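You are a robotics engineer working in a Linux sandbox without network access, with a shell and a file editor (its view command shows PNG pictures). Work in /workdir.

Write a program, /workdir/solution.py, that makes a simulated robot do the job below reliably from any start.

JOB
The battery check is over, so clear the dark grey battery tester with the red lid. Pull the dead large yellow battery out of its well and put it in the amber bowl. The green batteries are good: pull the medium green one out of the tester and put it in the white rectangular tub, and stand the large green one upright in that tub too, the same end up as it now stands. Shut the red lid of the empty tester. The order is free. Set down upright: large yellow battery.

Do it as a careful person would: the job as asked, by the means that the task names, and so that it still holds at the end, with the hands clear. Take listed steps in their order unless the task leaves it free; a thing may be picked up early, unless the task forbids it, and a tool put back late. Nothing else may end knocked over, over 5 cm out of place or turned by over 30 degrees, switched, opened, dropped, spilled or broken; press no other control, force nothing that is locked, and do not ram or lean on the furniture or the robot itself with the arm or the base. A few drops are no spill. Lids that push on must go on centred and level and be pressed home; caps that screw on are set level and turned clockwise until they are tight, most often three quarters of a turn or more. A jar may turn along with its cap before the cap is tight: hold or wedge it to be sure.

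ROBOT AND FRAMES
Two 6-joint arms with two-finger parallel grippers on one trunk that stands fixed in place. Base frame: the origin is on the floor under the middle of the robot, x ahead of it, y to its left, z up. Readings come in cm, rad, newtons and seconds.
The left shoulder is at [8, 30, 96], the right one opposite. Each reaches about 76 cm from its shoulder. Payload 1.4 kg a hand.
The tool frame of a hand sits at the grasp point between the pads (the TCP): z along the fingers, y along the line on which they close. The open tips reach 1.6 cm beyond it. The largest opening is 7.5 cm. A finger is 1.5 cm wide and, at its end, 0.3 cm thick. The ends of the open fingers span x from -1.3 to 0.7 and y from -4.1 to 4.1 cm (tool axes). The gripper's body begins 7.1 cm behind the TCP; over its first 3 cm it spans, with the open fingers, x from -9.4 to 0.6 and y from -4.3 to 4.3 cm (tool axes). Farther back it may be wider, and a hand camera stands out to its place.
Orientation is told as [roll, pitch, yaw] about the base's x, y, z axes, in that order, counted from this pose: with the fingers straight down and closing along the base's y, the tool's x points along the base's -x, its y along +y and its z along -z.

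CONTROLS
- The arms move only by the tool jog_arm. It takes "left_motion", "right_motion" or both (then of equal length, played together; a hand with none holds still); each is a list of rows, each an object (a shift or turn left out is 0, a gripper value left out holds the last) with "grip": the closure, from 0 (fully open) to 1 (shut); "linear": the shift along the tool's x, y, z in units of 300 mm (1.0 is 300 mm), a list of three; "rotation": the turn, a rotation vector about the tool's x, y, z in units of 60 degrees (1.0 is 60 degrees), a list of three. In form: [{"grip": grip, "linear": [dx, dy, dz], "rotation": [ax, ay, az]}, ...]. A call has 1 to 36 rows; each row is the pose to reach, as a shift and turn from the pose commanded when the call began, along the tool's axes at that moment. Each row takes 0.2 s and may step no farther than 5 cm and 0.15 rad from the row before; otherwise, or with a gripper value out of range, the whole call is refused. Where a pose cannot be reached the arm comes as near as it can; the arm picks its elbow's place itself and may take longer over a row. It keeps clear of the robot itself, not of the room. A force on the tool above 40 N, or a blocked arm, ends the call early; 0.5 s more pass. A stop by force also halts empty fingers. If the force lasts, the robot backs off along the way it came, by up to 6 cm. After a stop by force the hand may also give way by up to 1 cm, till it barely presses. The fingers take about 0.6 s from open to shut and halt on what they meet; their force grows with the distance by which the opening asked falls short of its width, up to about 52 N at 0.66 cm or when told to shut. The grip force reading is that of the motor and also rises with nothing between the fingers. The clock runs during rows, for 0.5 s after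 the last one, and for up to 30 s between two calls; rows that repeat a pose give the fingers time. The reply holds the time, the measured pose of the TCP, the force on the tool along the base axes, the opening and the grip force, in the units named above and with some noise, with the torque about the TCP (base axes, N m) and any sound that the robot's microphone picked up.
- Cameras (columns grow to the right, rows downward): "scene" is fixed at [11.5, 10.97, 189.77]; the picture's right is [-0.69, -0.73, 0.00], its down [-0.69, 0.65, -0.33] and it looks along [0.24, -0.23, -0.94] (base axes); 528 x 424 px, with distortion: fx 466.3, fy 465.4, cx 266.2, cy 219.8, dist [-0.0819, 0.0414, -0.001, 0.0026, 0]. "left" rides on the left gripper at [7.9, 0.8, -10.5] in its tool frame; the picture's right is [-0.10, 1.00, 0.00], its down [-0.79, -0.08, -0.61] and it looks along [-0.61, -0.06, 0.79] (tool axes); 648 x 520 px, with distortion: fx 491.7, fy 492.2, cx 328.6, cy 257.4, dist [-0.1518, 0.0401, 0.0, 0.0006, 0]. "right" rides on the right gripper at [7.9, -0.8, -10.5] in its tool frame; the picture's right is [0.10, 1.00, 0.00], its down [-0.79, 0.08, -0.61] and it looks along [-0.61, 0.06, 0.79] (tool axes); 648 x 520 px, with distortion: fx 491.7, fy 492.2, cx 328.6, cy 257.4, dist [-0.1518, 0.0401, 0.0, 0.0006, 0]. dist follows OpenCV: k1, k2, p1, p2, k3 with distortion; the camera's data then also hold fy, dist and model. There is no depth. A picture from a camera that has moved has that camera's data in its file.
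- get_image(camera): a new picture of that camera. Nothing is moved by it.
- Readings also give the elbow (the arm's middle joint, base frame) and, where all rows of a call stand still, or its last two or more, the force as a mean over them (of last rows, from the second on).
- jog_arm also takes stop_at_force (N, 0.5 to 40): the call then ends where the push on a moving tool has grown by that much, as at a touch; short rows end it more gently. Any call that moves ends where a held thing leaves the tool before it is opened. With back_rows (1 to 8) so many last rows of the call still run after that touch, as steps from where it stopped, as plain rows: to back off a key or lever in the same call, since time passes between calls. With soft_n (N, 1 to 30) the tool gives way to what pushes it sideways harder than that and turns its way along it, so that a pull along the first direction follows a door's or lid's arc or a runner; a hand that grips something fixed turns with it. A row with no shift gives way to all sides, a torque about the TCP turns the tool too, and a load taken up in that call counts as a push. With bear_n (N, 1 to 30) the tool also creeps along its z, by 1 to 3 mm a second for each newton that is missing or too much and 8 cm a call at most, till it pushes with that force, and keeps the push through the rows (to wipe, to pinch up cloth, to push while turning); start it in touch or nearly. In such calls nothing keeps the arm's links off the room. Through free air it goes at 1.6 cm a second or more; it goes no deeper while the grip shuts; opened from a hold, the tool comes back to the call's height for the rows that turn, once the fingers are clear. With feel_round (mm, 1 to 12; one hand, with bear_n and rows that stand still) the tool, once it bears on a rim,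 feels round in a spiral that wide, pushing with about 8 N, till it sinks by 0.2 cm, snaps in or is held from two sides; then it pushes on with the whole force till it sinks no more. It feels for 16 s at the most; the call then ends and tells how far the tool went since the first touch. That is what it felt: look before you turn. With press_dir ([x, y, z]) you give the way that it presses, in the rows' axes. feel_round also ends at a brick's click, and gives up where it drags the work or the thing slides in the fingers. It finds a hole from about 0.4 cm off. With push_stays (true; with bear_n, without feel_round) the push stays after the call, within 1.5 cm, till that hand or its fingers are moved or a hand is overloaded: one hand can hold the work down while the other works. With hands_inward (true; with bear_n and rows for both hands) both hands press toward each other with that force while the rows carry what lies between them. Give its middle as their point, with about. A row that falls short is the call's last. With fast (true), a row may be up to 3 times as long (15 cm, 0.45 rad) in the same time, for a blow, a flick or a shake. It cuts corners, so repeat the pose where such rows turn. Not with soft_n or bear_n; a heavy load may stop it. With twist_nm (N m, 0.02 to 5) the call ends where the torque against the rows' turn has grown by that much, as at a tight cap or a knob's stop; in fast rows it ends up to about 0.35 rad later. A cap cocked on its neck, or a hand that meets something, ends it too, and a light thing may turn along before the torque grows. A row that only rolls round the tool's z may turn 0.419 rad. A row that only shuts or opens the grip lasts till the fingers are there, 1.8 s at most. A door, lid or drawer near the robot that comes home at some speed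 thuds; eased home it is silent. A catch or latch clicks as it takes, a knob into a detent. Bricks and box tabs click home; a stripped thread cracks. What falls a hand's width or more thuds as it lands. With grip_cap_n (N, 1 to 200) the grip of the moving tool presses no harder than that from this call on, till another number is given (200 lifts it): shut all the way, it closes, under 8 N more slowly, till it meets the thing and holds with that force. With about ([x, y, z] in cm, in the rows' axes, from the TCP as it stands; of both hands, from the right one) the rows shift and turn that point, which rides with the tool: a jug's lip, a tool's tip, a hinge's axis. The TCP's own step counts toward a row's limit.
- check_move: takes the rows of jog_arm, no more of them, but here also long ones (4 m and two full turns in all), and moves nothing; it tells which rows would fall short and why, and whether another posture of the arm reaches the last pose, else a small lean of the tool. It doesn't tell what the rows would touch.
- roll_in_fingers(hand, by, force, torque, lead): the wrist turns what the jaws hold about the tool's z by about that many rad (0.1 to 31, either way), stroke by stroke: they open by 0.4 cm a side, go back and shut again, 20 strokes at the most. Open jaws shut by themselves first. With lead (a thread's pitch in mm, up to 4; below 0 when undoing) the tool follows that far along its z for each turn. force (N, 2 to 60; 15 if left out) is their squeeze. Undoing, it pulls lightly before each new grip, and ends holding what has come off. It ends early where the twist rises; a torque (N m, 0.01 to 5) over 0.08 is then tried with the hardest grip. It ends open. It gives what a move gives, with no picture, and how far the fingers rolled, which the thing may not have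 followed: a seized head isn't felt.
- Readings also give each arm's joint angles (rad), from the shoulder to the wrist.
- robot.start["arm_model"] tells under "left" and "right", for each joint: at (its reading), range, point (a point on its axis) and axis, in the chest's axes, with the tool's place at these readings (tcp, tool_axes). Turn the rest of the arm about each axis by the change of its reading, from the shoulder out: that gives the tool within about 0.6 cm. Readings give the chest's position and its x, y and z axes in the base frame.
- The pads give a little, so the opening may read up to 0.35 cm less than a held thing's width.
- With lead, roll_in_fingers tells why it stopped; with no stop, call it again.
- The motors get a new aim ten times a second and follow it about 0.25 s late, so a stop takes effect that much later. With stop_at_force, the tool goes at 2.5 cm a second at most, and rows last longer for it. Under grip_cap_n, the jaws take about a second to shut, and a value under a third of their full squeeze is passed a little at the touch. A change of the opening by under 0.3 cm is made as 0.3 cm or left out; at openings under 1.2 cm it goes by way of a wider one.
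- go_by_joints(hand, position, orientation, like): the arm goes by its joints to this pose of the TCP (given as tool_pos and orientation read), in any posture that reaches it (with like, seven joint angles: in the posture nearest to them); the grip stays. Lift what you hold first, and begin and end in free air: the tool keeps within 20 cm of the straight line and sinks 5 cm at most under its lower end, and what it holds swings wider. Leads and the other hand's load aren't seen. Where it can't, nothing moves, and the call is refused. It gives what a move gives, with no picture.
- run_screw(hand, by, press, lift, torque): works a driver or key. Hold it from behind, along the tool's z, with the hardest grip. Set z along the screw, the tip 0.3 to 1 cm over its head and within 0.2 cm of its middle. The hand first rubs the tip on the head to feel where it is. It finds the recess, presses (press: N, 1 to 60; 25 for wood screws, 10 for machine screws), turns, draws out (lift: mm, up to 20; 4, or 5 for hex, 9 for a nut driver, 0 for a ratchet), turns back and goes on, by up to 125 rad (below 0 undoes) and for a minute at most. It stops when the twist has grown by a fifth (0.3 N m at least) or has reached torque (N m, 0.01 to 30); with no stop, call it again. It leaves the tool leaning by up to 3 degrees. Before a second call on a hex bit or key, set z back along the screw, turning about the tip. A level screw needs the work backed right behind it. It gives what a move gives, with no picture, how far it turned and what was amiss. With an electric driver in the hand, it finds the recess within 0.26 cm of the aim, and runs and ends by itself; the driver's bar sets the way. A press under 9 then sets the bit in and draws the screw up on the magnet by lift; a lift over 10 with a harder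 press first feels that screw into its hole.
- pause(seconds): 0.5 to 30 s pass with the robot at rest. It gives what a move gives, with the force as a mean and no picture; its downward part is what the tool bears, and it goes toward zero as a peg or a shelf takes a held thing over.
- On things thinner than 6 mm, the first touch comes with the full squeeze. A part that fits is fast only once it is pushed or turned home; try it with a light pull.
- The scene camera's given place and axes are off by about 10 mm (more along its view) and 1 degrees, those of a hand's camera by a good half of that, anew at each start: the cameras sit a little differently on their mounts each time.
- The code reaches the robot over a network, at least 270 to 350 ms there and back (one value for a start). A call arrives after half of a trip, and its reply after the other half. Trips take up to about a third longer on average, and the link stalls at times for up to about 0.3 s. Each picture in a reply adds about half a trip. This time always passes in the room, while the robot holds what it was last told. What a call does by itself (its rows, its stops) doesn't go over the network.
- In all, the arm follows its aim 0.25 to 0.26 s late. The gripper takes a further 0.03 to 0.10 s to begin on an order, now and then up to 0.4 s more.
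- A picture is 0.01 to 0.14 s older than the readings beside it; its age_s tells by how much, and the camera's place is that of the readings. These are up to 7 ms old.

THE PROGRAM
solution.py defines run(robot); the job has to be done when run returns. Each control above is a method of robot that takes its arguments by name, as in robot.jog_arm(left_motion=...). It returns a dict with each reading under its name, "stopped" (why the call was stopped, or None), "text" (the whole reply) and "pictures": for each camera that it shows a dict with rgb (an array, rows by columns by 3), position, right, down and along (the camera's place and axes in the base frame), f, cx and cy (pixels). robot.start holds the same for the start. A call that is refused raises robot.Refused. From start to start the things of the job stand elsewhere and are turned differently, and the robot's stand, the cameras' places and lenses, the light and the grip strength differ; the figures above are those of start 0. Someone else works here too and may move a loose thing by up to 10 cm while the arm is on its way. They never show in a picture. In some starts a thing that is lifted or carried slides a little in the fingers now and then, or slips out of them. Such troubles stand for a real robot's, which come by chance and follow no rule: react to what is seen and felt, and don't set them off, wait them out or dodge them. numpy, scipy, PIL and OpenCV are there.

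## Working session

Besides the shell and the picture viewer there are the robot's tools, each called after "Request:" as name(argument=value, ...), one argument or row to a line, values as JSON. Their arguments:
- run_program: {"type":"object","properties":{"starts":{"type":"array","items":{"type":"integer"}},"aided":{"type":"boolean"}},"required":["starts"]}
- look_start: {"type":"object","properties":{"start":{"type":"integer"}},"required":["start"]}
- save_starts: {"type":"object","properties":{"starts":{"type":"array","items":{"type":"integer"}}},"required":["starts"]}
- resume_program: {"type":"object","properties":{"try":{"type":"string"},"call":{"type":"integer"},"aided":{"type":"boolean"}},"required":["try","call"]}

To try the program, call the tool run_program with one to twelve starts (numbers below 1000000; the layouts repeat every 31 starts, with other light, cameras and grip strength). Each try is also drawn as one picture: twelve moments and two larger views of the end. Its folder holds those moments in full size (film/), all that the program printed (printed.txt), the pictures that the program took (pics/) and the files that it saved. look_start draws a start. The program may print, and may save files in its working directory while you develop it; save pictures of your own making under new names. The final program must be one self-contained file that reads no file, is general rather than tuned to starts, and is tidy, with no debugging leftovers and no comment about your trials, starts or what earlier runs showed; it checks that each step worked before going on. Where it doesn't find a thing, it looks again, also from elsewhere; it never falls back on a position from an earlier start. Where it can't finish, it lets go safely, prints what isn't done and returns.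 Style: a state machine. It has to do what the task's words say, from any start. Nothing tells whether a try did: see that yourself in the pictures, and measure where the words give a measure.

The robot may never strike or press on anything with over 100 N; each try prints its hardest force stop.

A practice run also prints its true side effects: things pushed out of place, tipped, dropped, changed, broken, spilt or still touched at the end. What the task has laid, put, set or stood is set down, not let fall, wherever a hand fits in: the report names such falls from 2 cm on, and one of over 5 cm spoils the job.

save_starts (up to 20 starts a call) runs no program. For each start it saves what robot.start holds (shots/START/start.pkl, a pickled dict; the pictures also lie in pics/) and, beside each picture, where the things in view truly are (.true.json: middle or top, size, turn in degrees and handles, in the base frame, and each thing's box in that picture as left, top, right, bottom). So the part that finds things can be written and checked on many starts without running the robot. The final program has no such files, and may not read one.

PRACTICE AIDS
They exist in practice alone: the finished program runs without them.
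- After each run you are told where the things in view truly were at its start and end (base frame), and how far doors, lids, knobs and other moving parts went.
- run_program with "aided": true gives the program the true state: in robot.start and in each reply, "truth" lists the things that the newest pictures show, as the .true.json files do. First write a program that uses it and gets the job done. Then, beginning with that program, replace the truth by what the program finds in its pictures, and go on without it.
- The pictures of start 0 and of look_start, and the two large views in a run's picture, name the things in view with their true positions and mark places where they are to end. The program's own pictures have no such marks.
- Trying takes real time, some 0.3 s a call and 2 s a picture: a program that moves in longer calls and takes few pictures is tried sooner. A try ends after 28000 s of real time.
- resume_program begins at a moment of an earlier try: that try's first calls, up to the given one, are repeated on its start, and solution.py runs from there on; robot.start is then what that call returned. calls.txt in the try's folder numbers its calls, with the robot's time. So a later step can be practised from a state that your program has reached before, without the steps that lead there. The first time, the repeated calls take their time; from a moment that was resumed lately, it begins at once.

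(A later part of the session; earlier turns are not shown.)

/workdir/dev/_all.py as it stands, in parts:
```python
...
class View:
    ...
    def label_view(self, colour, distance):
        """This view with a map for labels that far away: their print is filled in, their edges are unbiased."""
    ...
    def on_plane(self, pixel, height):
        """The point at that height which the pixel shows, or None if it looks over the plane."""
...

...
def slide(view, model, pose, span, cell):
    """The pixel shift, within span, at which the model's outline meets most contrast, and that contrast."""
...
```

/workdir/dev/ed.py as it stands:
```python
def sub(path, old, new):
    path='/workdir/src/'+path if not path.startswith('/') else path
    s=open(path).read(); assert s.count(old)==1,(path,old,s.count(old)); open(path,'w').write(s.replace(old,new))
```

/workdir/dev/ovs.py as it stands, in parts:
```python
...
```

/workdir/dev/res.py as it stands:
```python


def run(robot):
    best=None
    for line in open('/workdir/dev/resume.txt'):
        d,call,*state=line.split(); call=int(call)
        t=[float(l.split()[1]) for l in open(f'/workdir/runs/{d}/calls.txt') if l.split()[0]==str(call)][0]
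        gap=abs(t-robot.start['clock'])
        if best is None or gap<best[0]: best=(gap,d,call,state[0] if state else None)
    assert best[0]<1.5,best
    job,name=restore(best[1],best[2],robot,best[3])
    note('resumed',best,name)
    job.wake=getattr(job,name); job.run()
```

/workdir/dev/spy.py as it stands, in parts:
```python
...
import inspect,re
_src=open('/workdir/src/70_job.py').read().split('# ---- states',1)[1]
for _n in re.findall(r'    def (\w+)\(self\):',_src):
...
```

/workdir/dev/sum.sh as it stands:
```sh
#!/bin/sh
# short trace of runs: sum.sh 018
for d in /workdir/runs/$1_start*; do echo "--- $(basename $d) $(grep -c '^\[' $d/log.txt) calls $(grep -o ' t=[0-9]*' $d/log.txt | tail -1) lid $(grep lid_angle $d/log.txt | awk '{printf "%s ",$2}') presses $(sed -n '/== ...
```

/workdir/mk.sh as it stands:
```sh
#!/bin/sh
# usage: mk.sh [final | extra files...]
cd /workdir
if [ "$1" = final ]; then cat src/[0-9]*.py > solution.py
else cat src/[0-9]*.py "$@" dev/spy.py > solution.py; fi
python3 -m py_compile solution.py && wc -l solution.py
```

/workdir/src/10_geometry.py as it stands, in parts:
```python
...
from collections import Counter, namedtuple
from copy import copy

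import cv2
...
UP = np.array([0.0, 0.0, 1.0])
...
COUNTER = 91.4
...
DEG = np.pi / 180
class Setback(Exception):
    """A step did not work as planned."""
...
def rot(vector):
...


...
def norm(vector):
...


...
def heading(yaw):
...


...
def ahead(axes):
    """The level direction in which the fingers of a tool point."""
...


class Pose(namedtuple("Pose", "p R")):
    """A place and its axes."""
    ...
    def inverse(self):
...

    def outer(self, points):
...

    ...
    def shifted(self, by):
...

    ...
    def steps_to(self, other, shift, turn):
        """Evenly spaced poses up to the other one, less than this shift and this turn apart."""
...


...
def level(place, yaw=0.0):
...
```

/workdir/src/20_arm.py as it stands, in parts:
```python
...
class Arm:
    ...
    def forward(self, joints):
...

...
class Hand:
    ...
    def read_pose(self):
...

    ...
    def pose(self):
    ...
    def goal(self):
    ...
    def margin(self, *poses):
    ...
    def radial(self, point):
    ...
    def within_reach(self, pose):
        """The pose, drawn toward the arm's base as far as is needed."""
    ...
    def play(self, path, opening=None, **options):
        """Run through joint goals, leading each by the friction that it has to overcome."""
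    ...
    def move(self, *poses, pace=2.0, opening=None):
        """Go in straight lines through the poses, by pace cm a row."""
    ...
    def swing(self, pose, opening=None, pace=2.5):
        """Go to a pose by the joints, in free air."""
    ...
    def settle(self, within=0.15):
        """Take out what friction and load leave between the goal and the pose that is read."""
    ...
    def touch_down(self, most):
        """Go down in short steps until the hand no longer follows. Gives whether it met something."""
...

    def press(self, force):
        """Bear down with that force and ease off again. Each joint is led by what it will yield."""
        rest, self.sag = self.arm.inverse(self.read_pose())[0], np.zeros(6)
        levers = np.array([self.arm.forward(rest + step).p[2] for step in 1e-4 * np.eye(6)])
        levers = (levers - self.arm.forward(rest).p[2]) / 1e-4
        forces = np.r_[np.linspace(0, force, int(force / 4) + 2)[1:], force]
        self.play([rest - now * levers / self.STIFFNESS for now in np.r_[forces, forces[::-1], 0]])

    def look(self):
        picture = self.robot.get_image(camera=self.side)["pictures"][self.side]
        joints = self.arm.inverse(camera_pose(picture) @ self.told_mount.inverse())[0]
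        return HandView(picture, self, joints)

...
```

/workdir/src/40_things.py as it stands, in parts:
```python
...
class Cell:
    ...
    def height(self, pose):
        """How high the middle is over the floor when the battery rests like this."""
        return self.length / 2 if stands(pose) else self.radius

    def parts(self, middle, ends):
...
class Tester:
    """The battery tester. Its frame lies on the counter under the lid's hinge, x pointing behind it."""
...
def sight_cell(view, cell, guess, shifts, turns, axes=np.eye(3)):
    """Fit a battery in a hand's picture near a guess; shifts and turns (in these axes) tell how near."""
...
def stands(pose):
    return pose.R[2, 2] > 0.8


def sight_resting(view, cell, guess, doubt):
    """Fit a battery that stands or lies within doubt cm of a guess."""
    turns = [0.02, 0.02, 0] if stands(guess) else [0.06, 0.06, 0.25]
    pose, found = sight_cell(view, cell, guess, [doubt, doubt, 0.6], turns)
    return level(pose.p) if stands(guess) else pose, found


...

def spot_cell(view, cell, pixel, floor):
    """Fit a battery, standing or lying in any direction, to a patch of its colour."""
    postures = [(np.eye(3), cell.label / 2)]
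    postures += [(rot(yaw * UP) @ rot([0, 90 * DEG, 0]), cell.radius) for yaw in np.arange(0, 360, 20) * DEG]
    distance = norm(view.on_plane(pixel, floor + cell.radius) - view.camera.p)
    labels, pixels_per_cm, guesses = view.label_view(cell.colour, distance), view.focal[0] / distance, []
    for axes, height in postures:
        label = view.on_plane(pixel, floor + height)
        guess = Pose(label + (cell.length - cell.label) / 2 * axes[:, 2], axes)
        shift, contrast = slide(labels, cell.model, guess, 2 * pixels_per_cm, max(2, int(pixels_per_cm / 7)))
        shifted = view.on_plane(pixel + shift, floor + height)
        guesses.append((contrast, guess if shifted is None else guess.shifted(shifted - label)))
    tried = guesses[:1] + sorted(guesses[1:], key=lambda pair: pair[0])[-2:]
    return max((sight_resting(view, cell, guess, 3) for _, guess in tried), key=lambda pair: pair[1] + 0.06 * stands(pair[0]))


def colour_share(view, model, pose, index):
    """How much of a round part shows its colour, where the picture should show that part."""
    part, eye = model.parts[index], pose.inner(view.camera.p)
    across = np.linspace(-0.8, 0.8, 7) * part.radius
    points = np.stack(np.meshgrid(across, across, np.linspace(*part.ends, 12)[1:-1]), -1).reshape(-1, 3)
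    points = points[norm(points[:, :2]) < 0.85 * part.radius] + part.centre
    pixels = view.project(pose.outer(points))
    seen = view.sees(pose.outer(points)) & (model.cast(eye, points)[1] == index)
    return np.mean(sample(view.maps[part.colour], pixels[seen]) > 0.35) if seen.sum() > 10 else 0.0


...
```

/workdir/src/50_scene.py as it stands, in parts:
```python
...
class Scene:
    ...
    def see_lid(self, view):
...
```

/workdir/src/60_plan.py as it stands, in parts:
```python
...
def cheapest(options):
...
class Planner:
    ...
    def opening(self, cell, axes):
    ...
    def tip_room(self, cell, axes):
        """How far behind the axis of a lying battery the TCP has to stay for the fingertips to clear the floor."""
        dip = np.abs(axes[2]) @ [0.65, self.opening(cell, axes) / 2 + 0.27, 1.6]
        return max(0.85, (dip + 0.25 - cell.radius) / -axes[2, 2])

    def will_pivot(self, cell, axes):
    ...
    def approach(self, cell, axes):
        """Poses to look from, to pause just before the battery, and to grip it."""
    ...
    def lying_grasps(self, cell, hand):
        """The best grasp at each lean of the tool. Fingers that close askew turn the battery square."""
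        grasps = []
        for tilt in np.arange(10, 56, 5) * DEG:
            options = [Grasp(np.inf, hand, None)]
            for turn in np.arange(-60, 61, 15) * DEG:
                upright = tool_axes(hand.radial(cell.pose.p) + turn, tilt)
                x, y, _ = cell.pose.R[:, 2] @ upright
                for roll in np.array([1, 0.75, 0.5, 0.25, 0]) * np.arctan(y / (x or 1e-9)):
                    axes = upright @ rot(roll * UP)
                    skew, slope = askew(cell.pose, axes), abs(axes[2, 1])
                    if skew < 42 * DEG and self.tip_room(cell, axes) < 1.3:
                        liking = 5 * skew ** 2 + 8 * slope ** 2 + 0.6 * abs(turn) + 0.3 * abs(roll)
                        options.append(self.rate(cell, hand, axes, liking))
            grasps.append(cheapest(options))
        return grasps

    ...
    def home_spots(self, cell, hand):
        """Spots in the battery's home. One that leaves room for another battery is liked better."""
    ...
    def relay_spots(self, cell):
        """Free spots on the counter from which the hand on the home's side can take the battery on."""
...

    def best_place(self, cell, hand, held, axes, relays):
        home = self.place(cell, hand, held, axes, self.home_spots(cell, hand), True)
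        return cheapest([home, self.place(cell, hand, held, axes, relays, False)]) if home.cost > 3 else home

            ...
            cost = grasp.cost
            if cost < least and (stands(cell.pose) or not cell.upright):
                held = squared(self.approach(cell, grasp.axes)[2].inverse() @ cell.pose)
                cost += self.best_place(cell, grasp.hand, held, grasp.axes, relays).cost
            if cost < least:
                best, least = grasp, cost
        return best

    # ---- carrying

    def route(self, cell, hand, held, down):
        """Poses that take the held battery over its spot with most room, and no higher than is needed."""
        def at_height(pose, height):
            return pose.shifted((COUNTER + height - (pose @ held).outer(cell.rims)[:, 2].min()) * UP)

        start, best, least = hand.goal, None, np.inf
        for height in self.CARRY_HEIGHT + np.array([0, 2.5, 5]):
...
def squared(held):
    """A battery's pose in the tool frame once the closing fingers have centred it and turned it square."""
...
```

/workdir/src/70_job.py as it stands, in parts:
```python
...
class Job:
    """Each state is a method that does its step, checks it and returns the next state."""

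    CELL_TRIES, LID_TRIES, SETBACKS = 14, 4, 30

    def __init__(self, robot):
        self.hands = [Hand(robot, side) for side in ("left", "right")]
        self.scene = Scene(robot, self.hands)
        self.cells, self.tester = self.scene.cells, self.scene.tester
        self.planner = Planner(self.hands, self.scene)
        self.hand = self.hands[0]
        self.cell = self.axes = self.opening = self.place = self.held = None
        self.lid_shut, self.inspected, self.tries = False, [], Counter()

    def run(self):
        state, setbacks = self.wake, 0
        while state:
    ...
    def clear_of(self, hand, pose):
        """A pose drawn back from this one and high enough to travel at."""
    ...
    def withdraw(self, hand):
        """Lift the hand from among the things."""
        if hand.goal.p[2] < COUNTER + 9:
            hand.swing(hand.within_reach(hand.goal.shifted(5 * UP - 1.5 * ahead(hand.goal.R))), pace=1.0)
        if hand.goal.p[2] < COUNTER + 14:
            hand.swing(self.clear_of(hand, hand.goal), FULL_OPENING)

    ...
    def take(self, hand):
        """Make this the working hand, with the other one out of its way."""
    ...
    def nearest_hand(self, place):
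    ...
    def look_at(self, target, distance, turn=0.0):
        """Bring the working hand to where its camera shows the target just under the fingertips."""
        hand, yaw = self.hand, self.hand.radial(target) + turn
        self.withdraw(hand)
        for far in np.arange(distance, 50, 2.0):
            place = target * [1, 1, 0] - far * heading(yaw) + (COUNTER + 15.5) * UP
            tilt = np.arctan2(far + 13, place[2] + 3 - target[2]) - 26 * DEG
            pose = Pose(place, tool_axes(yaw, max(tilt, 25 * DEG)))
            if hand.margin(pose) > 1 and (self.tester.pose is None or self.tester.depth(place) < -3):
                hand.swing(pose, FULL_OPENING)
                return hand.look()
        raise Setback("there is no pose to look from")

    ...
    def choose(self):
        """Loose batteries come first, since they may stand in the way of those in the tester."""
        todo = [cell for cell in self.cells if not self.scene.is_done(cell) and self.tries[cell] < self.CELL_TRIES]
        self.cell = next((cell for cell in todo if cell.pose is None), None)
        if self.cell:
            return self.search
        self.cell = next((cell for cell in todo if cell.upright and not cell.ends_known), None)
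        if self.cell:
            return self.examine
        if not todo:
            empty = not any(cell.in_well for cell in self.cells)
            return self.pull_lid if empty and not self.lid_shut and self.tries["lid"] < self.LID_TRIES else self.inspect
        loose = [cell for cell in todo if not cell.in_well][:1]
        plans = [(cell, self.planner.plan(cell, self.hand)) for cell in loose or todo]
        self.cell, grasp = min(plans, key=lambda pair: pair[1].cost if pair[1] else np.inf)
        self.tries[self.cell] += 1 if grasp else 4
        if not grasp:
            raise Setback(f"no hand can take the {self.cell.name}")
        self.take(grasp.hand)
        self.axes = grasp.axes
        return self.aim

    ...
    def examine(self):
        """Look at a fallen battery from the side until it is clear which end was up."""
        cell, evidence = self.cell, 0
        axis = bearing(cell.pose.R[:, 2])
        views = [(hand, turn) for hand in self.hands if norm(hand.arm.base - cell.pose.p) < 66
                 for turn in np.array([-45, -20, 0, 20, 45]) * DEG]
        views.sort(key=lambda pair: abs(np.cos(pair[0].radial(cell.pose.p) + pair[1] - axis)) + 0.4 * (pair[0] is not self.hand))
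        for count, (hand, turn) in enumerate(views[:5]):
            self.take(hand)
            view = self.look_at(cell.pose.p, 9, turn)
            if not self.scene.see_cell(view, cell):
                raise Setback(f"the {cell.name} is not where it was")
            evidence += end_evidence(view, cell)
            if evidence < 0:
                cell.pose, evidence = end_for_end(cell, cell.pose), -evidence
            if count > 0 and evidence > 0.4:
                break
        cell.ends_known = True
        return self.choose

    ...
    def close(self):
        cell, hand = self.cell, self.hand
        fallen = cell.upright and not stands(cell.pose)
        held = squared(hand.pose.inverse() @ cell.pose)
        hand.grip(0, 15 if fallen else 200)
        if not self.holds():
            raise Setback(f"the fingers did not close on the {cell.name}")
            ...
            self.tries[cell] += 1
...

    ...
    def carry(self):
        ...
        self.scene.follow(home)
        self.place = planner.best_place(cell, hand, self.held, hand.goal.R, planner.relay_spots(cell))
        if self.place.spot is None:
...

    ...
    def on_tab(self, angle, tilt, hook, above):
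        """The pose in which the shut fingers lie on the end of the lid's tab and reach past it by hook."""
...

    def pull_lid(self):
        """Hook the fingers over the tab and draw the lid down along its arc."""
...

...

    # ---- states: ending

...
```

```bash
cd /workdir; cat > /tmp/e2.py <<'EOF'
import sys; sys.path.insert(0,'/workdir/dev')
from ed import sub
s=open('/workdir/src/20_arm.py').read()
a=s.index('    def press(self'); b=s.index('    def look(self')
s=s[:a]+'''    def press(self, forces):
        """Bear down with each force in turn, easing off in between, until something clicks or the hand sinks.

        Each joint is led by what it will yield. The robot may end a hard push early, which does no harm.
        """
        start, high = self.read_pose(), self.pose.p[2]
        rest, self.sag = self.arm.inverse(start)[0], np.zeros(6)
        heights = np.array([self.arm.forward(rest + step).p[2] for step in 1e-4 * np.eye(6)])
        yields = (heights - self.arm.forward(rest).p[2]) / 1e-4 / self.STIFFNESS
        for force in forces:
            if self.heard_click or self.pose.p[2] < high - 1.3:
                break
            rising = np.linspace(2, force, 1 + len(start.steps_to(self.arm.forward(rest - force * yields), 4.2, 0.125)))
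            with suppress(Setback):
                self.play([rest - now * yields for now in np.r_[rising, force, rising[::-1]]])

'''+s[b:]
open('/workdir/src/20_arm.py','w').write(s)
sub('10_geometry.py','from copy import copy\n','from contextlib import suppress\nfrom copy import copy\n')
s=open('/workdir/src/70_job.py').read()
a=s.index('    def pull_lid(self'); b=s.index('    # ---- states: ending')
s=s[:a]+'''    def steepest_tilt(self, angle, hook, above):
        for tilt in np.arange(45, 90, 3) * DEG:
            if self.hand.margin(self.on_tab(angle, tilt, hook, above)) > 1.2:
                return tilt
        raise Setback("the lid is out of reach")

    def check_lid(self):
        """Measure the lid's angle. Until the catch has taken it, the lid rests a little ajar."""
        tester = self.tester
        self.tries["lid"] += 1
        self.take(self.nearest_hand(tester.pose.p))
        self.scene.see_lid(self.look_at(tester.pose.outer(Tester.MIDDLE), 14))
        self.lid_shut = tester.lid < (8 if self.hand.heard_click else 1.5) * DEG
        self.hand.heard_click = False
        if self.lid_shut or self.tries["lid"] >= self.LID_TRIES:
            return self.choose
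        return self.pull_lid if tester.lid > 12 * DEG else self.press_lid

    def pull_lid(self):
        """Hook the fingers over the tab and draw the lid down along its arc."""
        hand, tester = self.hand, self.tester
        tilt = self.steepest_tilt(tester.lid, 2.2, 2.5)
        low_tilt, bear = max(self.steepest_tilt(0, 1.8, 2), min(tilt, 55 * DEG)), 1.5 + self.tries["lid"]
        arc = [self.on_tab(share * Tester.LID_OPEN, low_tilt + share * (tilt - low_tilt), 1 + 1.2 * share,
                           -0.8 - (bear - 0.8) * share) for share in np.linspace(tester.lid / Tester.LID_OPEN, 0, 11)]
        over = self.on_tab(tester.lid, tilt, 2.2, 2.5)
        hand.swing(self.clear_of(hand, over.shifted(UP - 4 * ahead(over.R))), 0)
        hand.move(hand.within_reach(over.shifted(UP)), over, pace=1.0)
        hand.settle(0.3)
        tester.lid = 0
        hand.move(*arc, pace=0.6)
        return self.check_lid if hand.heard_click else self.press_lid

    def press_lid(self):
        """Set the fingertips on the tab and press harder and harder until the catch clicks."""
        hand, tilt = self.hand, self.steepest_tilt(0, 1.8, 3.2)
        over = self.on_tab(0, tilt, 1.8, 3.2)
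        if norm(hand.goal.p - over.p) > 7:
            hand.swing(self.clear_of(hand, over), 0)
        hand.move(over, pace=1.0)
        hand.settle(0.25)
        if hand.touch_down(5) and hand.pose.p[2] > over.p[2] - 3.6:
            hand.press((10, 17, 24, 30, 35))
        return self.check_lid

'''+s[b:]
open('/workdir/src/70_job.py','w').write(s)
sub('70_job.py','return self.pull_lid if empty and','return self.check_lid if empty and')
sub('70_job.py','CELL_TRIES, LID_TRIES, SETBACKS = 14, 4, 30','CELL_TRIES, LID_TRIES, SETBACKS = 14, 6, 30')
sub('/workdir/dev/res.py',"    job.wake=","    if name=='pull_lid' and best[1]<'020': name='check_lid'\n    job.wake=")
EOF
python3 /tmp/e2.py; ./mk.sh dev/res.py
```

```text
1915 solution.py
```

Request:
resume_program(
  try="019_start14",
  call=117,
  aided=true,
)

```text
start 14: the program ran to its end; ended at 281 s after 31 calls; force stops 0; side effects: none; picture: runs/027_start14/film.png
truly, at the start (base frame, cm): large battery middle [67.0, -1.6, 95.6], turned -90.0 degrees; amber bowl middle [55.4, 21.3, 93.6], turned 19.0 degrees; medium battery middle [67.0, -5.8, 96.2], turned -90.0 degrees; battery tub middle [52.0, -26.8, 93.4], turned -91.0 degrees; large battery middle [47.6, -8.9, 94.4], turned -1.0 degrees; battery tester lid middle [70.4, -5.0, 101.3], turned to 100.0 degrees (shut 0.0, open 100.0); battery tester middle [66.2, -5.0, 95.0], turned -90.0 degrees; led candle middle [74.1, 32.4, 99.4], turned 10.0 degrees
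truly, at the end (base frame, cm): large battery middle [55.9, 21.0, 95.0], turned -81.0 degrees; amber bowl middle [55.4, 21.3, 93.6], turned 19.0 degrees; medium battery middle [52.6, -29.2, 94.3], turned -110.0 degrees; battery tub middle [52.0, -26.8, 93.4], turned -91.0 degrees; large battery middle [52.9, -21.0, 94.8], turned -8.0 degrees; battery tester lid middle [67.7, -4.5, 99.2], turned to -0.0 degrees (shut 0.0, open 100.0)
truly, parts that move: battery tester lid turns from 0 (shut) to 100 (open) degrees: 100 at the start, -0 to 100 on the way, -0 at the end; tap lever turns from 0 (shut) to 35 (open) degrees: 0 at the start, 0 to 0 on the way, 0 at the end
The job is done.
```

Request:
resume_program(
  try="019_start36",
  call=133,
  aided=true,
)

```text
start 36: the program ran to its end; ended at 311 s after 33 calls; force stops 0; side effects: none; picture: runs/028_start36/film.png
truly, at the start (base frame, cm): large battery middle [67.0, 8.4, 95.6], turned -90.0 degrees; amber bowl middle [54.7, 30.0, 93.6], turned 12.0 degrees; medium battery middle [67.0, 4.2, 96.2], turned -90.0 degrees; battery tub middle [57.2, -17.0, 93.4], turned 136.0 degrees; large battery middle [50.0, 3.9, 94.4], turned -118.0 degrees; battery tester lid middle [70.4, 5.0, 101.3], turned to 100.0 degrees (shut 0.0, open 100.0); led candle middle [75.6, -22.7, 99.3], turned 60.0 degrees; battery tester middle [66.2, 5.0, 95.0], turned -90.0 degrees
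truly, at the end (base frame, cm): large battery middle [55.7, 28.2, 95.0], turned -81.0 degrees; amber bowl middle [54.7, 30.0, 93.6], turned 12.0 degrees; medium battery middle [54.1, -13.7, 94.3], turned -120.0 degrees; battery tub middle [57.2, -17.0, 93.4], turned 136.0 degrees; large battery middle [61.0, -18.9, 94.8], turned -152.0 degrees; battery tester lid middle [67.2, 5.3, 99.2], turned to -0.0 degrees (shut 0.0, open 100.0); headlamp switch middle [61.7, -64.0, 98.2], slid to -0.0 (shut 0.0, open 0.2); headlamp head middle [61.0, -63.9, 95.0], turned to 0.0 degrees (shut 0.0, open 60.0); petroleum jelly tub middle [50.4, 80.3, 96.1], turned -88.0 degrees
truly, parts that move: battery tester lid turns from 0 (shut) to 100 (open) degrees: 100 at the start, -0 to 100 on the way, -0 at the end; headlamp switch slides from 0 (shut) to 2 (open) mm: -0 at the start, -0 to -0 on the way, -0 at the end; headlamp head turns from 0 (shut) to 60 (open) degrees: 0 at the start, 0 to 0 on the way, 0 at the end; tap lever turns from 0 (shut) to 35 (open) degrees: 0 at the start, 0 to 0 on the way, 0 at the end
The job is done.
```

```bash
cd /workdir; for r in runs/027_* runs/028_*; do sed -n '1,/== inspect/p' $r/log.txt | cut -c1-130 | grep -v find_; done
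```

```text
resumed (0.0, '019_start14', 117, None) pull_lid
== check_lid  
[1] l t=203 n=15 read=[ 26.09  44.35 109.69] F=[2.9 1.9 3.6] w=7.5 gf=0.0  
[2] r t=207 n=18 read=[ 52.74  -9.55 108.19] F=[-10.2  -5.5  -6.7] w=7.5 gf=0.1  
[3] pic right bowl[55.4, 21.3, 93.6] large[52.9, -21.0, 94.8] large[55.9, 21.0, 95.0] lid[70.3, -4.3, 101.3]a100.0 medium[52.6, -2
     fit [70.53 -4.97 91.34] up=[-0.    0.01  1.  ] f=0.91 
     lid_angle 100
== pull_lid  
[4] r t=214 n=23 read=[ 65.73  -5.5  110.77] F=[4.8 2.3 2.1] w=0.0 gf=38.9  
[5] r t=216 n=9 read=[ 72.45  -3.4  110.36] F=[2.2 1.6 1.4] w=0.0 gf=39.1  
[6] r t=217 n=1 read=[ 72.36  -3.46 107.97] F=[-10.4  -4.2  -3.5] w=0.0 gf=39.0  
[7] r t=224 n=29 read=[ 64.73  -3.96 101.14] F=[-9.5 -4.8 -1.8] w=0.0 gf=37.9  
== press_lid  
[8] r t=225 n=4 read=[ 64.77  -4.04 102.89] F=[-9.  -4.6 -3.2] w=0.0 gf=38.7  
[9] r t=226 n=1 read=[ 64.84  -4.11 102.63] F=[-6.2 -3.9 -2.2] w=0.0 gf=39.0  
[10] r t=228 n=3 read=[ 64.76  -4.13 101.53] F=[2.1 1.6 1.8] w=0.0 gf=38.9  
[11] r t=229 n=3 read=[ 65.15  -4.   101.29] F=[8.5 3.9 3.3] w=0.0 gf=38.1  
[12] r t=231 n=3 read=[ 65.22  -3.91 101.26] F=[10.   4.3  3.4] w=0.0 gf=38.8  
[13] r t=232 n=3 read=[ 65.42  -4.01 101.21] F=[11.   5.1  4.4] w=0.0 gf=38.9  
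[14] r t=235 n=10 read=[ 65.58  -3.99 101.14] F=[-0.3  0.6  0.3] w=0.0 gf=38.4  
[15] r t=239 n=15 read=[ 65.76  -3.88 101.17] F=[8.4 4.2 2.2] w=0.0 gf=39.3  
[16] r t=243 n=17 read=[ 65.78  -4.01 101.16] F=[7.2 3.7 0.8] w=0.0 gf=38.5  
[17] r t=246 n=21 read=[ 66.11  -4.09 100.63] F=[-14.5  -6.8  -0.7] w=0.0 gf=39.0 stopped in row 11 (right hand): the arm was bloc
== check_lid  
[18] r t=248 n=4 read=[ 63.14  -5.24 103.56] F=[ 6.   3.  -0.2] w=7.46 gf=0.1  ['stops so far: 1']
[19] r t=251 n=14 read=[ 52.57  -9.89 106.55] F=[8.5 4.  4.3] w=7.46 gf=0.0  ['stops so far: 1']
[20] pic right lid[67.7, -4.5, 99.2]a-0.0
     fit [70.57 -5.18 91.31] up=[0.   0.01 1.  ] f=0.84 
     lid_angle 0
== choose  
== inspect  
resumed (0.0, '019_start36', 133, None) pull_lid
== check_lid  
[1] l t=233 n=9 read=[ 54.38  10.32 109.45] F=[ 8.  -4.4  4.8] w=7.5 gf=0.0  
[2] pic left bowl[54.7, 30.0, 93.6] large[55.7, 28.2, 95.0] large[61.0, -18.9, 94.8] lid[69.9, 5.4, 101.3]a100.0 medium[54.1, -13.
     fit [67.91  3.94 91.49] up=[-0.01 -0.    1.  ] f=0.95 
     lid_angle 100
== pull_lid  
[3] l t=239 n=21 read=[ 64.63   6.61 112.62] F=[ 9.9 -4.3  2.4] w=0.0 gf=45.1  
[4] l t=242 n=8 read=[ 71.14   4.88 111.63] F=[-12.7   4.7  -4.9] w=0.0 gf=44.8  
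[5] l t=243 n=1 read=[ 71.29   4.67 111.55] F=[-11.4   4.8  -3.6] w=0.0 gf=45.1  
[6] l t=244 n=1 read=[ 71.25   4.58 111.21] F=[ 3.4 -0.8  1.8] w=0.0 gf=44.8  
[7] l t=245 n=1 read=[ 71.26   4.52 110.05] F=[ 4.7 -2.   2.5] w=0.0 gf=44.2  
[8] l t=246 n=1 read=[ 71.3    4.48 109.73] F=[-12.8   5.8  -4.5] w=0.0 gf=44.4  
[9] l t=253 n=29 read=[ 64.15   3.69 103.41] F=[-1.2  1.1  1.7] w=0.0 gf=44.5  
== press_lid  
[10] l t=254 n=4 read=[ 64.16   3.79 105.12] F=[ 2.7 -0.7  2.5] w=0.0 gf=44.2  
[11] l t=255 n=1 read=[ 64.27   4.04 105.11] F=[ 5.8 -4.1  3.9] w=0.0 gf=44.0  
[12] l t=257 n=3 read=[ 64.46   3.83 103.64] F=[ 8.4 -4.9  2.9] w=0.0 gf=44.9  
[13] l t=258 n=3 read=[ 64.51   3.84 103.59] F=[ 7.3 -3.7  2.1] w=0.0 gf=44.8  
[14] l t=260 n=3 read=[ 64.54   3.75 103.57] F=[ 2.4 -1.3  1.3] w=0.0 gf=44.8  
[15] l t=262 n=3 read=[ 64.77   3.7  103.53] F=[ 7.1 -3.1  3.7] w=0.0 gf=44.4  
[16] l t=264 n=9 read=[ 64.62   3.6  103.43] F=[-11.    6.4  -2.9] w=0.0 gf=44.4  
[17] l t=268 n=15 read=[ 64.41   3.86 103.54] F=[1.9 0.3 0.1] w=0.0 gf=44.8  
[18] l t=273 n=17 read=[ 64.7   3.8 103.3] F=[ 4.8 -2.3  1.9] w=0.0 gf=45.0  ['heard: click']
== check_lid  
[19] l t=275 n=7 read=[ 62.91   4.26 106.34] F=[10.5 -4.   2.3] w=0.0 gf=44.6  
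[20] l t=277 n=4 read=[ 60.13   5.57 107.95] F=[11.  -6.   4.8] w=7.45 gf=0.0  
[21] l t=280 n=11 read=[ 54.58  10.   108.46] F=[-7.3  2.9 -5.8] w=7.45 gf=0.0  
[22] pic left lid[67.2, 5.3, 99.2]a-0.0
     fit [67.94  3.87 91.42] up=[-0.01  0.    1.  ] f=0.80 
     lid_angle 1
== choose  
== inspect  
```

```bash
cd /workdir; python3 - <<'EOF'
import sys; sys.path.insert(0,'/workdir/dev')
from ed import sub
sub('70_job.py','''        hand, tilt = self.hand, self.steepest_tilt(0, 1.8, 3.2)
        over = self.on_tab(0, tilt, 1.8, 3.2)
''','''        hand, hook = self.hand, 1.8 - 0.15 * self.tries["lid"]
        over = self.on_tab(0, self.steepest_tilt(0, hook, 3.2), hook, 3.2)
''')
EOF
dev/sum.sh 019 7 | sed -n '1,16p' | cut -c1-130; awk '/SETBACK/{c++} c>=1' runs/019_start13/log.txt | head -40 | cut -c1-150; grep -n "SETBACK" runs/019_start13/log.txt | head -2
```

```text
--- 019_start10 128 calls  t=186 lid  presses 0 clicks 0
[29] lift the left arm stopped: stopped in row 1 (left hand): the held thing left the tool; the commanded pose is n
[34] == search large green battery 
[93] carry the left arm stopped: stopped in row 9 (left hand): the held thing left the tool; the commanded pose is 
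[97] == search large yellow battery 
[100] == examine large yellow battery 
[100] examine there is no pose to look from
[102] == examine large yellow battery 
--- 019_start13 126 calls  t=222 lid  presses 0 clicks 0
[18] == search large green battery 
[42] carry the right arm stopped: stopped in row 8 (right hand): the held thing left the tool; the commanded pose i
[46] == search large green battery 
[69] search the large green battery was not found
[71] == search large green battery 
[94] search the large green battery was not found
[96] == search large green battery 
!! SETBACK carry the right arm stopped: stopped in row 8 (right hand): the held thing left the tool; the commanded pose is now the measured one
== recover large green battery 
[43] r t=80 n=3 read=[ 54.18 -27.59 102.35] F=[-1.2  0.  -0.3] w=5.83 gf=0.0  
== survey large green battery 
[44] r t=82 n=4 read=[ 51.19 -27.81 106.45] F=[ 2.1  0.4 -1.4] w=7.5 gf=0.1  
[45] r t=85 n=14 read=[ 26.54 -45.18 108.59] F=[ 3.4 -1.   3.6] w=7.5 gf=0.1  
[46] pic scene large[54.4, -26.9, 94.7]t45 tub[59.8, -38.5, 93.4]
     find_tester 0.65 [ 70.02 -13.65] -2
     find_tub 0.60 [ 59.5  -37.25] 64
     find_bowl 0.76 [59. 21.] 0
== calibrate  
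== choose  
== search large green battery 
[47] pic scene 
     patches [array([ 52.94, -24.72])]
[48] r t=92 n=13 read=[ 40.76 -27.37 106.93] F=[-4.5  0.4 -2.5] w=7.5 gf=0.0  
[49] pic right 
     fit [ 56.03 -24.94  93.87] up=[-0.   -0.01  1.  ] f=0.20 
     fit [ 54.15 -24.79  93.34] up=[-0.48 -0.87 -0.08] f=0.36 
     fit [ 53.27 -25.72  93.55] up=[0.39 0.9  0.18] f=0.32 
[50] r t=94 n=3 read=[ 43.07 -28.51 107.  ] F=[-4.9  0.1 -3.7] w=7.5 gf=0.0  
[51] pic right 
     fit [ 55.41 -25.18  94.14] up=[ 0.   -0.01  1.  ] f=0.19 
     fit [ 53.62 -26.56  92.72] up=[-0.63 -0.75  0.17] f=0.38 
     fit [ 53.4  -25.87  93.32] up=[0.39 0.91 0.16] f=0.34 
[52] r t=96 n=3 read=[ 41.88 -25.02 107.09] F=[ 3.6 -0.5  2.3] w=7.5 gf=0.1  
[53] pic right 
     fit [ 52.99 -25.16  96.37] up=[0.02 0.01 1.  ] f=0.23 
     fit [ 54.36 -26.27  92.23] up=[-0.67 -0.73  0.15] f=0.38 
     fit [ 52.73 -25.64  94.  ] up=[0.34 0.91 0.23] f=0.36 
[54] r t=100 n=7 read=[ 42.97 -12.78 106.91] F=[-4.5 -3.2 -3.4] w=7.5 gf=0.1  
[55] pic right 
[56] r t=105 n=19 read=[ 26.54 -45.23 108.67] F=[ 4.  -0.6  4.3] w=7.5 gf=0.1  
[57] l t=110 n=21 read=[ 42.29   0.86 107.36] F=[-3.8  3.7 -3.8] w=7.5 gf=0.0  
[58] pic left 
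     fit [ 55.42 -29.04  94.42] up=[0.03 0.01 1.  ] f=0.46 
     fit [ 55.3  -26.13  92.94] up=[0.21 0.98 0.02] f=0.40 
     fit [ 52.21 -24.58  92.71] up=[-0.61  0.78 -0.11] f=0.47 
[59] l t=116 n=21 read=[ 26.26  41.12 108.95] F=[ 1.2 -0.3  2.7] w=7.5 gf=0.1  
[60] r t=119 n=11 read=[ 47.98 -35.55 106.95] F=[-7.2  1.2 -5.6] w=7.5 gf=0.1  
77:!! SETBACK carry the right arm stopped: stopped in row 8 (right hand): the held thing left the tool; the commanded pose is now the measured one
129:!! SETBACK search the large green battery was not found
```

```bash
cd /workdir; python3 dev/ovs.py 3 019_start13:49,53,58 019_start10:35,36,99; sed -n '/== lift/,/== aim/p' runs/019_start10/log.txt | head -32 | cut -c1-150; sed -n '/^\[92\]/,/^\[101\]/p' runs/019_start10/log.txt | cut -c1-150
```

```text
== lift large green battery 
[28] l t=65 n=7 read=[53.72 18.01 98.07] F=[ 0.   0.6 -4. ] w=3.2 gf=57.7  
[29] l t=68 n=1 read=[ 54.39  17.85 100.06] F=[0.2 0.3 0. ] w=0.0 gf=40.9 stopped in row 1 (left hand): the held thing left the tool; the commanded po
!! SETBACK lift the left arm stopped: stopped in row 1 (left hand): the held thing left the tool; the commanded pose is now the measured one
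== recover large green battery 
[30] l t=69 n=3 read=[ 54.39  17.83 100.07] F=[-1.4  0.9 -0.8] w=5.89 gf=0.1  
== survey large green battery 
[31] l t=72 n=7 read=[ 52.91  18.3  104.91] F=[ 0.1 -0.2 -3.1] w=5.89 gf=0.0  
[32] l t=73 n=3 read=[ 50.05  19.1  107.02] F=[ 4.3 -2.   0.9] w=7.49 gf=0.0  
[33] l t=77 n=15 read=[ 29.14  44.39 109.13] F=[2.9 1.3 2.2] w=7.49 gf=0.1  
[34] pic scene large[53.9, 17.9, 94.4]
     find_tester 0.79 [67.09 13.57] 0
     find_tub 0.76 [54.5  -6.25] 96
     find_bowl 0.91 [52.75 37.75] 0
== calibrate  
== choose  
== search large green battery 
[35] pic scene 
     patches [array([49.75, 16.44])]
[36] l t=84 n=18 read=[ 43.5   26.1  107.46] F=[-3.2  1.  -1.9] w=7.49 gf=0.0  
[37] pic left 
     fit [50.99 16.78 93.87] up=[-0.02 -0.01  1.  ] f=0.87 
     fit [50.84 17.16 92.88] up=[-0.74 -0.68 -0.02] f=0.44 
     fit [51.87 17.94 92.83] up=[0.73 0.68 0.03] f=0.45 
== choose large green battery 
     plan ('large green battery', ('left', np.float64(0.1)))
== aim large green battery left tilt 52 yaw -16 slope 0 skew 0 at [50.99 16.78 93.87] up [0. 0. 1.]
== lift large green battery 
[47] l t=102 n=7 read=[53.34 17.75 98.23] F=[ 0.2  0.8 -4.3] w=3.17 gf=58.3  
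[48] l t=103 n=1 read=[53.47 17.71 99.18] F=[ 1.5 -0.5 -3.2] w=3.17 gf=57.2  
[49] pic left large[53.4, 18.0, 97.1]t1
     fit [50.   16.68 96.86] up=[ 0.02 -0.02  1.  ] f=0.98 tool [ 1.13 -0.04  1.21]
[92] pic scene 
     find_bowl 0.91 [52.75 37.75] 0
     find_bowl 0.91 [52.75 37.75] 0
     route [array([ 59.34,  18.02, 102.37]), array([ 55.95,  27.87, 102.35]), array([ 52.57,  37.73, 102.33]), array([ 52.57,  37.73, 102.33])]
[93] l t=167 n=16 read=[ 60.13  28.8  104.93] F=[-0.1 -0.5 -0.1] w=0.0 gf=37.0 stopped in row 9 (left hand): the held thing left the tool; the command
!! SETBACK carry the left arm stopped: stopped in row 9 (left hand): the held thing left the tool; the commanded pose is now the measured one
== recover large yellow battery 
[94] l t=168 n=3 read=[ 60.13  28.78 104.94] F=[-0.5 -0.5 -1.8] w=4.0 gf=0.1  
== survey large yellow battery 
[95] l t=170 n=3 read=[ 57.22  28.91 106.85] F=[ 9.3 -0.2  2.2] w=7.51 gf=0.1  
[96] l t=174 n=15 read=[ 29.16  44.37 109.01] F=[ 2.1 -0.5 -0.5] w=7.51 gf=0.1  
[97] pic scene large[66.3, 24.9, 93.1]t90
     find_tester 0.86 [66.71 13.83] 2
     find_tub 0.76 [54.5  -6.25] 96
     find_bowl 0.91 [52.75 37.75] 0
== calibrate  
== choose  
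== search large yellow battery 
[98] pic scene 
     patches [array([63.32, 23.31])]
[99] l t=181 n=16 read=[ 52.19  33.05 107.55] F=[-9.7 -1.2 -6.5] w=7.51 gf=0.1  
[100] pic left 
     fit [60.69 24.95 93.77] up=[-0.01 -0.    1.  ] f=0.21 
     fit [61.75 24.41 92.94] up=[-0.99  0.16 -0.  ] f=0.71 
     fit [63.82 25.38 92.44] up=[-0.57  0.82  0.05] f=0.39 
== choose large yellow battery 
== examine large yellow battery 
!! SETBACK examine there is no pose to look from
== recover large yellow battery 
== survey large yellow battery 
[101] l t=186 n=16 read=[ 29.26  44.44 108.99] F=[3.4 1.  3.6] w=7.51 gf=0.1  
```

View /workdir/v/a.png

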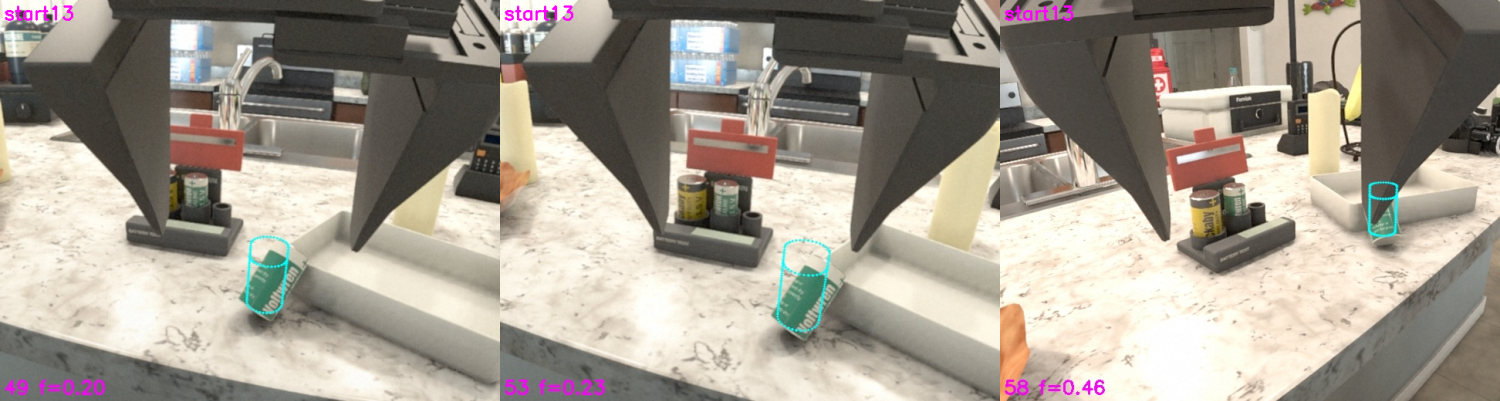

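```bash
cd /workdir; cat > /tmp/e3.py <<'EOF'
import sys; sys.path.insert(0,'/workdir/dev')
from ed import sub
sub('40_things.py','''        return self.length / 2 if stands(pose) else self.radius
''','''        return self.length / 2 * abs(pose.R[2, 2]) + self.radius * norm(pose.R[:2, 2])
''')
sub('40_things.py','''    return pose.R[2, 2] > 0.8

''','''    return pose.R[2, 2] > 0.975


def lies(pose):
    return abs(pose.R[2, 2]) < 0.25

''')
sub('40_things.py','''    """Fit a battery that stands or lies within doubt cm of a guess."""
    turns = [0.02, 0.02, 0] if stands(guess) else [0.06, 0.06, 0.25]
    pose, found = sight_cell(view, cell, guess, [doubt, doubt, 0.6], turns)
    return level(pose.p) if stands(guess) else pose, found
''','''    """Fit a battery that stands, lies or leans within doubt cm of a guess."""
    turns = [0.02, 0.02, 0] if stands(guess) else [0.06, 0.06, 0.25] if lies(guess) else [0.2, 0.2, 0.2]
    pose, found = sight_cell(view, cell, guess, [doubt, doubt, 0.6], turns)
    return level(pose.p) if stands(pose) else pose, found
''')
s=open('/workdir/src/40_things.py').read()
a=s.index('def spot_cell('); b=s.index('def colour_share(')
s=s[:a]+'''def spot_cell(view, cell, pixel, floor):
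    """Fit a battery to a patch of its colour. Standing is taken as likelier than lying, and that than leaning."""
    distance = norm(view.on_plane(pixel, floor + cell.radius) - view.camera.p)
    labels, pixels_per_cm = view.label_view(cell.colour, distance), view.focal[0] / distance

    def guess(tilt, yaw):
        pose = Pose(0 * UP, rot(yaw * DEG * UP) @ rot([0, tilt * DEG, 0]))
        to_middle = (cell.length - cell.label) / 2 * pose.R[:, 2]
        label = view.on_plane(pixel, floor + cell.height(pose) - to_middle[2])
        pose = pose.shifted(label + to_middle)
        shift, contrast = slide(labels, cell.model, pose, 2 * pixels_per_cm, max(2, int(pixels_per_cm / 7)))
        shifted = view.on_plane(pixel + shift, label[2])
        return contrast, pose if shifted is None else pose.shifted(shifted - label)

    groups = [[guess(0, 0)], [guess(90, yaw) for yaw in range(0, 360, 20)],
              [guess(tilt, yaw) for tilt in (30, 55, 125) for yaw in range(0, 360, 30)]]
    sights = [sight_resting(view, cell, pose, 3) for group in groups
              for _, pose in sorted(group, key=lambda pair: pair[0])[-3:]]
    return max(sights, key=lambda pair: pair[1] + 0.16 * stands(pair[0]) + 0.1 * lies(pair[0]))


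'''+s[b:]
open('/workdir/src/40_things.py','w').write(s)

sub('70_job.py','''        hand, yaw = self.hand, self.hand.radial(target) + turn
        self.withdraw(hand)
        for far in np.arange(distance, 50, 2.0):
            place = target * [1, 1, 0] - far * heading(yaw) + (COUNTER + 15.5) * UP
''','''        hand = self.hand
        self.withdraw(hand)
        for share, far in product((1, 0.7, 0.4, 0), np.arange(distance, 44, 2.0)):
            yaw = hand.radial(target) + share * turn
            place = target * [1, 1, 0] - far * heading(yaw) + (COUNTER + 15.5) * UP
''')
sub('10_geometry.py','from copy import copy\n','from copy import copy\nfrom itertools import product\n')
sub('70_job.py','''        cell, evidence = self.cell, 0
''','''        cell, evidence = self.cell, 0
        self.tries[cell] += 1
''')
sub('70_job.py','''        fallen = cell.upright and not stands(cell.pose)
        held = squared(hand.pose.inverse() @ cell.pose)
''','''        held = squared(hand.pose.inverse() @ cell.pose)
        fallen = cell.upright and not stands(cell.pose) and self.planner.onward(cell, hand, held, hand.pose.R)[1]
''')
sub('60_plan.py','''        """How far behind the axis of a lying battery the TCP has to stay for the fingertips to clear the floor."""
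        dip = np.abs(axes[2]) @ [0.65, self.opening(cell, axes) / 2 + 0.27, 1.6]
        return max(0.85, (dip + 0.25 - cell.radius) / -axes[2, 2])
''','''        """How far behind the axis of a fallen battery the TCP has to stay for the fingertips to clear the floor."""
        dip = np.abs(axes[2]) @ [0.65, self.opening(cell, axes) / 2 + 0.27, 1.6]
        height = cell.height(cell.pose) + self.will_pivot(cell, axes) * self.PIVOT * cell.pose.R[2, 2]
        return max(0.85, (dip + 0.25 - height) / -axes[2, 2])
''')
sub('60_plan.py','''liking = 5 * skew ** 2 + 8 * slope ** 2 + 0.6 * abs(turn) + 0.3 * abs(roll)''',
 '''liking = 5 * skew ** 2 + (8 if lies(cell.pose) else 1) * slope ** 2
                        liking += 0.6 * abs(turn) + 0.3 * abs(roll)''')
s=open('/workdir/src/60_plan.py').read()
a=s.index('    def best_place('); b=s.index('    # ---- carrying')
s=s[:a]+'''    def best_place(self, cell, hand, held, axes):
        home = self.place(cell, hand, held, axes, self.home_spots(cell, hand), True)
        if home.cost < 3:
            return home
        return cheapest([home, self.place(cell, hand, held, axes, self.relay_spots(cell), False)])

    def onward(self, cell, hand, held, axes):
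        """What it costs to get a battery home from this hold, and whether it has to swing upright in the fingers."""
        rise = (axes @ held.R)[2, 2]
        swung = 4 + 8 * axes[2, 1] ** 2 if cell.upright and not stands(cell.pose) else np.inf
        firm = self.best_place(cell, hand, held, axes).cost if rise > 0.4 or not cell.upright else np.inf
        return min(swung, firm), swung < firm

    def plan(self, cell, present):
        """The grasp that is cheapest together with its place, or None. The present hand is liked better."""
        best, least = None, 30
        grasps = [grasp._replace(cost=grasp.cost + (0 if hand is present else 0.4)) for hand in self.hands
                  for grasp in (self.standing_grasps if stands(cell.pose) else self.lying_grasps)(cell, hand)]
        for grasp in sorted(grasps, key=lambda grasp: grasp.cost):
            if grasp.cost < least:
                held = squared(self.approach(cell, grasp.axes)[2].inverse() @ cell.pose)
                cost = grasp.cost + self.onward(cell, grasp.hand, held, grasp.axes)[0]
                if cost < least:
                    best, least = grasp, cost
        return best

'''+s[b:]
open('/workdir/src/60_plan.py','w').write(s)
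sub('70_job.py','hand.goal.R, planner.relay_spots(cell))','hand.goal.R)')
EOF
python3 /tmp/e3.py; cat dev/t8.py | head -30; cat dev/lib.py | head -40
```

```text
exec(open('/workdir/dev/cases.py').read())
ims=[]
for d,base,lo,hi,ci,truth,u in (('014_start6','014_start6',43,70,0,[47.9,17.3,93.1],78),('015_start6','014_start6',1,17,0,[47.9,17.3,93.1],78),('014_start2','014_start2',128,150,2,[57.7,11,92.7],147),('014_start1','014_start1',118,119,0,[59.6,-8.8,93.4],None)):
    S,L=pickle.load(open(f'/workdir/runs/{d}/log.pkl','rb')); snaps=pickle.load(open(f'/workdir/runs/{base}/snap.pkl','rb'))
    job=_loads([x for x in snaps if x[1]=='choose'][0][2]); cell=job_cells()[ci]; last=S
    for i,(name,kw,rep) in enumerate(L[:hi],1):
        if name!='get_image': last=rep; continue
        if i<lo or kw['camera']=='scene': continue
        H=job.hands[kw['camera']=='right']; H.reply=last; pic=rep['pictures'][H.side]
        v=HandView(pic,H,H.arm.inverse(camera_pose(pic)@H.told_mount.inverse())[0]); v.screens=[(Tub.WALLS,job.scene.tub.pose),(job.tester.model([]),job.tester.pose)]
        for px,area in blobs(v,cell.colour,150)[:6]:
            m=v.on_plane(px,COUNTER+cell.radius)
            if m is None or norm(m-truth)>5: continue
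            t=time.time(); P,f=spot_cell(v,cell,px,COUNTER); t=time.time()-t
            txt=''
            if not stands(P):
                Q,g=sight_resting(v,cell,end_for_end(cell,P),1); b=[band_contrast(v,cell,x) for x in(P,Q)]
                txt=f'{bearing(P.R[:,2])/DEG:.0f} (true {u}) flipped f={g:.2f} band {[x and round(x,3) for x in b]}'
            print(d,i,f'{t:.1f}s',P.p-truth,f'f={f:.2f}',txt); ims.append(crop(v,cell,P,f'{d[9:]}:{i} {f:.2f}'))
mosaic(ims,8)
import glob,pickle,sys,os,json,time
src=''.join(open(f).read() for f in sorted(glob.glob('/workdir/src/[0-8]*.py')))
exec(compile(src,'/workdir/dev/_all.py','exec')); open('/workdir/dev/_all.py','w').write(src)
np.set_printoptions(precision=2,suppress=True,linewidth=200)
class Fake:
    class Refused(Exception): pass
    def __init__(s,st): s.start=pickle.load(open(f'/workdir/shots/{st%31}/start.pkl','rb')) if isinstance(st,int) else st
def mosaic(ims,cols,out='/workdir/v/a.png',scale=1):
    ims=list(ims); h=max(i.shape[0] for i in ims); w=max(i.shape[1] for i in ims)
    ims=[np.pad(i,((0,h-i.shape[0]),(0,w-i.shape[1]),(0,0))) for i in ims]
    while len(ims)%cols: ims.append(ims[0]*0)
    M=np.vstack([np.hstack(ims[i:i+cols]) for i in range(0,len(ims),cols)])
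    if scale!=1: M=cv2.resize(M,None,fx=scale,fy=scale,interpolation=cv2.INTER_AREA if scale<1 else cv2.INTER_CUBIC)
    cv2.imwrite(out,M[...,::-1])
def overlay(view,items,txt='',gamma=0.7):
    im=(255*(view.picture['rgb']/255.)**gamma).astype(np.uint8)
    for model,pose in items:
        for u in trace(view,model,pose)[1]:
            if np.abs(u).max()<3000: cv2.circle(im,tuple((u*16).astype(int)),16,(0,255,255),-1,cv2.LINE_AA,4)
    if isinstance(view,HandView): im=np.ascontiguousarray(im[::-1,::-1])
    cv2.putText(im,txt,(5,im.shape[0]-10),0,0.7,(255,0,255),2)
    return im
```

```bash
cd /workdir; grep -c "def onward" src/60_plan.py; printf '019_start10 94\n019_start13 43\n' > dev/resume.txt; ./mk.sh dev/res.py
```

```text
1
1937 solution.py
```

Request:
resume_program(
  try="019_start10",
  call=94,
  aided=true,
)

```text
start 10: the program ran to its end; ended at 517 s after 172 calls; force stops 0; side effects: none; picture: runs/029_start10/film.png
truly, at the start (base frame, cm): large battery middle [67.0, 18.4, 95.6], turned -90.0 degrees; amber bowl middle [55.7, 39.6, 93.6], turned -109.0 degrees; medium battery middle [67.0, 14.2, 96.2], turned -90.0 degrees; battery tub middle [57.5, -5.2, 93.4], turned -85.0 degrees; large battery middle [54.4, 18.2, 94.4], turned 56.0 degrees; battery tester lid middle [70.4, 15.0, 101.3], turned to 100.0 degrees (shut 0.0, open 100.0); battery tester middle [66.2, 15.0, 95.0], turned -90.0 degrees; led candle middle [75.6, -12.7, 99.3], turned 60.0 degrees; bunch of bananas middle [77.8, -37.6, 107.7], turned -90.0 degrees; banana stand middle [80.2, -35.8, 106.5], turned -90.0 degrees
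truly, at the end (base frame, cm): large battery middle [66.3, 23.8, 93.1], turned -86.0 degrees; amber bowl middle [55.7, 39.6, 93.6], turned -109.0 degrees; medium battery middle [56.0, -7.1, 94.3], turned -101.0 degrees; battery tub middle [57.5, -5.2, 93.4], turned -85.0 degrees; large battery middle [58.0, -1.0, 94.8], turned 46.0 degrees; battery tester lid middle [67.2, 15.2, 99.2], turned to -0.0 degrees (shut 0.0, open 100.0); headlamp switch middle [61.7, -54.0, 98.2], slid to -0.0 (shut 0.0, open 0.2); headlamp head middle [61.0, -53.9, 95.0], turned to 0.0 degrees (shut 0.0, open 60.0); headlamp middle [65.4, -54.4, 95.8], turned -96.0 degrees; tail cap middle [60.5, -70.7, 107.2], turned -160.0 degrees; short flashlight switch middle [59.9, -68.9, 95.8], slid to -0.0 (shut 0.0, open 0.2); short flashlight middle [60.5, -70.7, 98.8], turned -160.0 degrees
truly, parts that move: battery tester lid turns from 0 (shut) to 100 (open) degrees: 100 at the start, -0 to 100 on the way, -0 at the end; tap lever turns from 0 (shut) to 35 (open) degrees: 0 at the start, 0 to 0 on the way, 0 at the end; headlamp head turns from 0 (shut) to 60 (open) degrees: 0 at the start, 0 to 0 on the way, 0 at the end; headlamp switch slides from 0 (shut) to 2 (open) mm: -0 at the start, -0 to -0 on the way, -0 at the end; two-way radio weather key slides from 0 (shut) to 2 (open) mm: -0 at the start, -0 to -0 on the way, -0 at the end; two-way radio one key slides from 0 (shut) to 1 (open) mm: -0 at the start, -0 to -0 on the way, -0 at the end; two-way radio four key slides from 0 (shut) to 1 (open) mm: -0 at the start, -0 to -0 on the way, -0 at the end; two-way radio seven key slides from 0 (shut) to 1 (open) mm: -0 at the start, -0 to -0 on the way, -0 at the end
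reach: the large yellow battery has moved
reach: the large yellow battery has moved
reach: the large yellow battery has moved
Not done: the large yellow battery is not set down in the bowl
```

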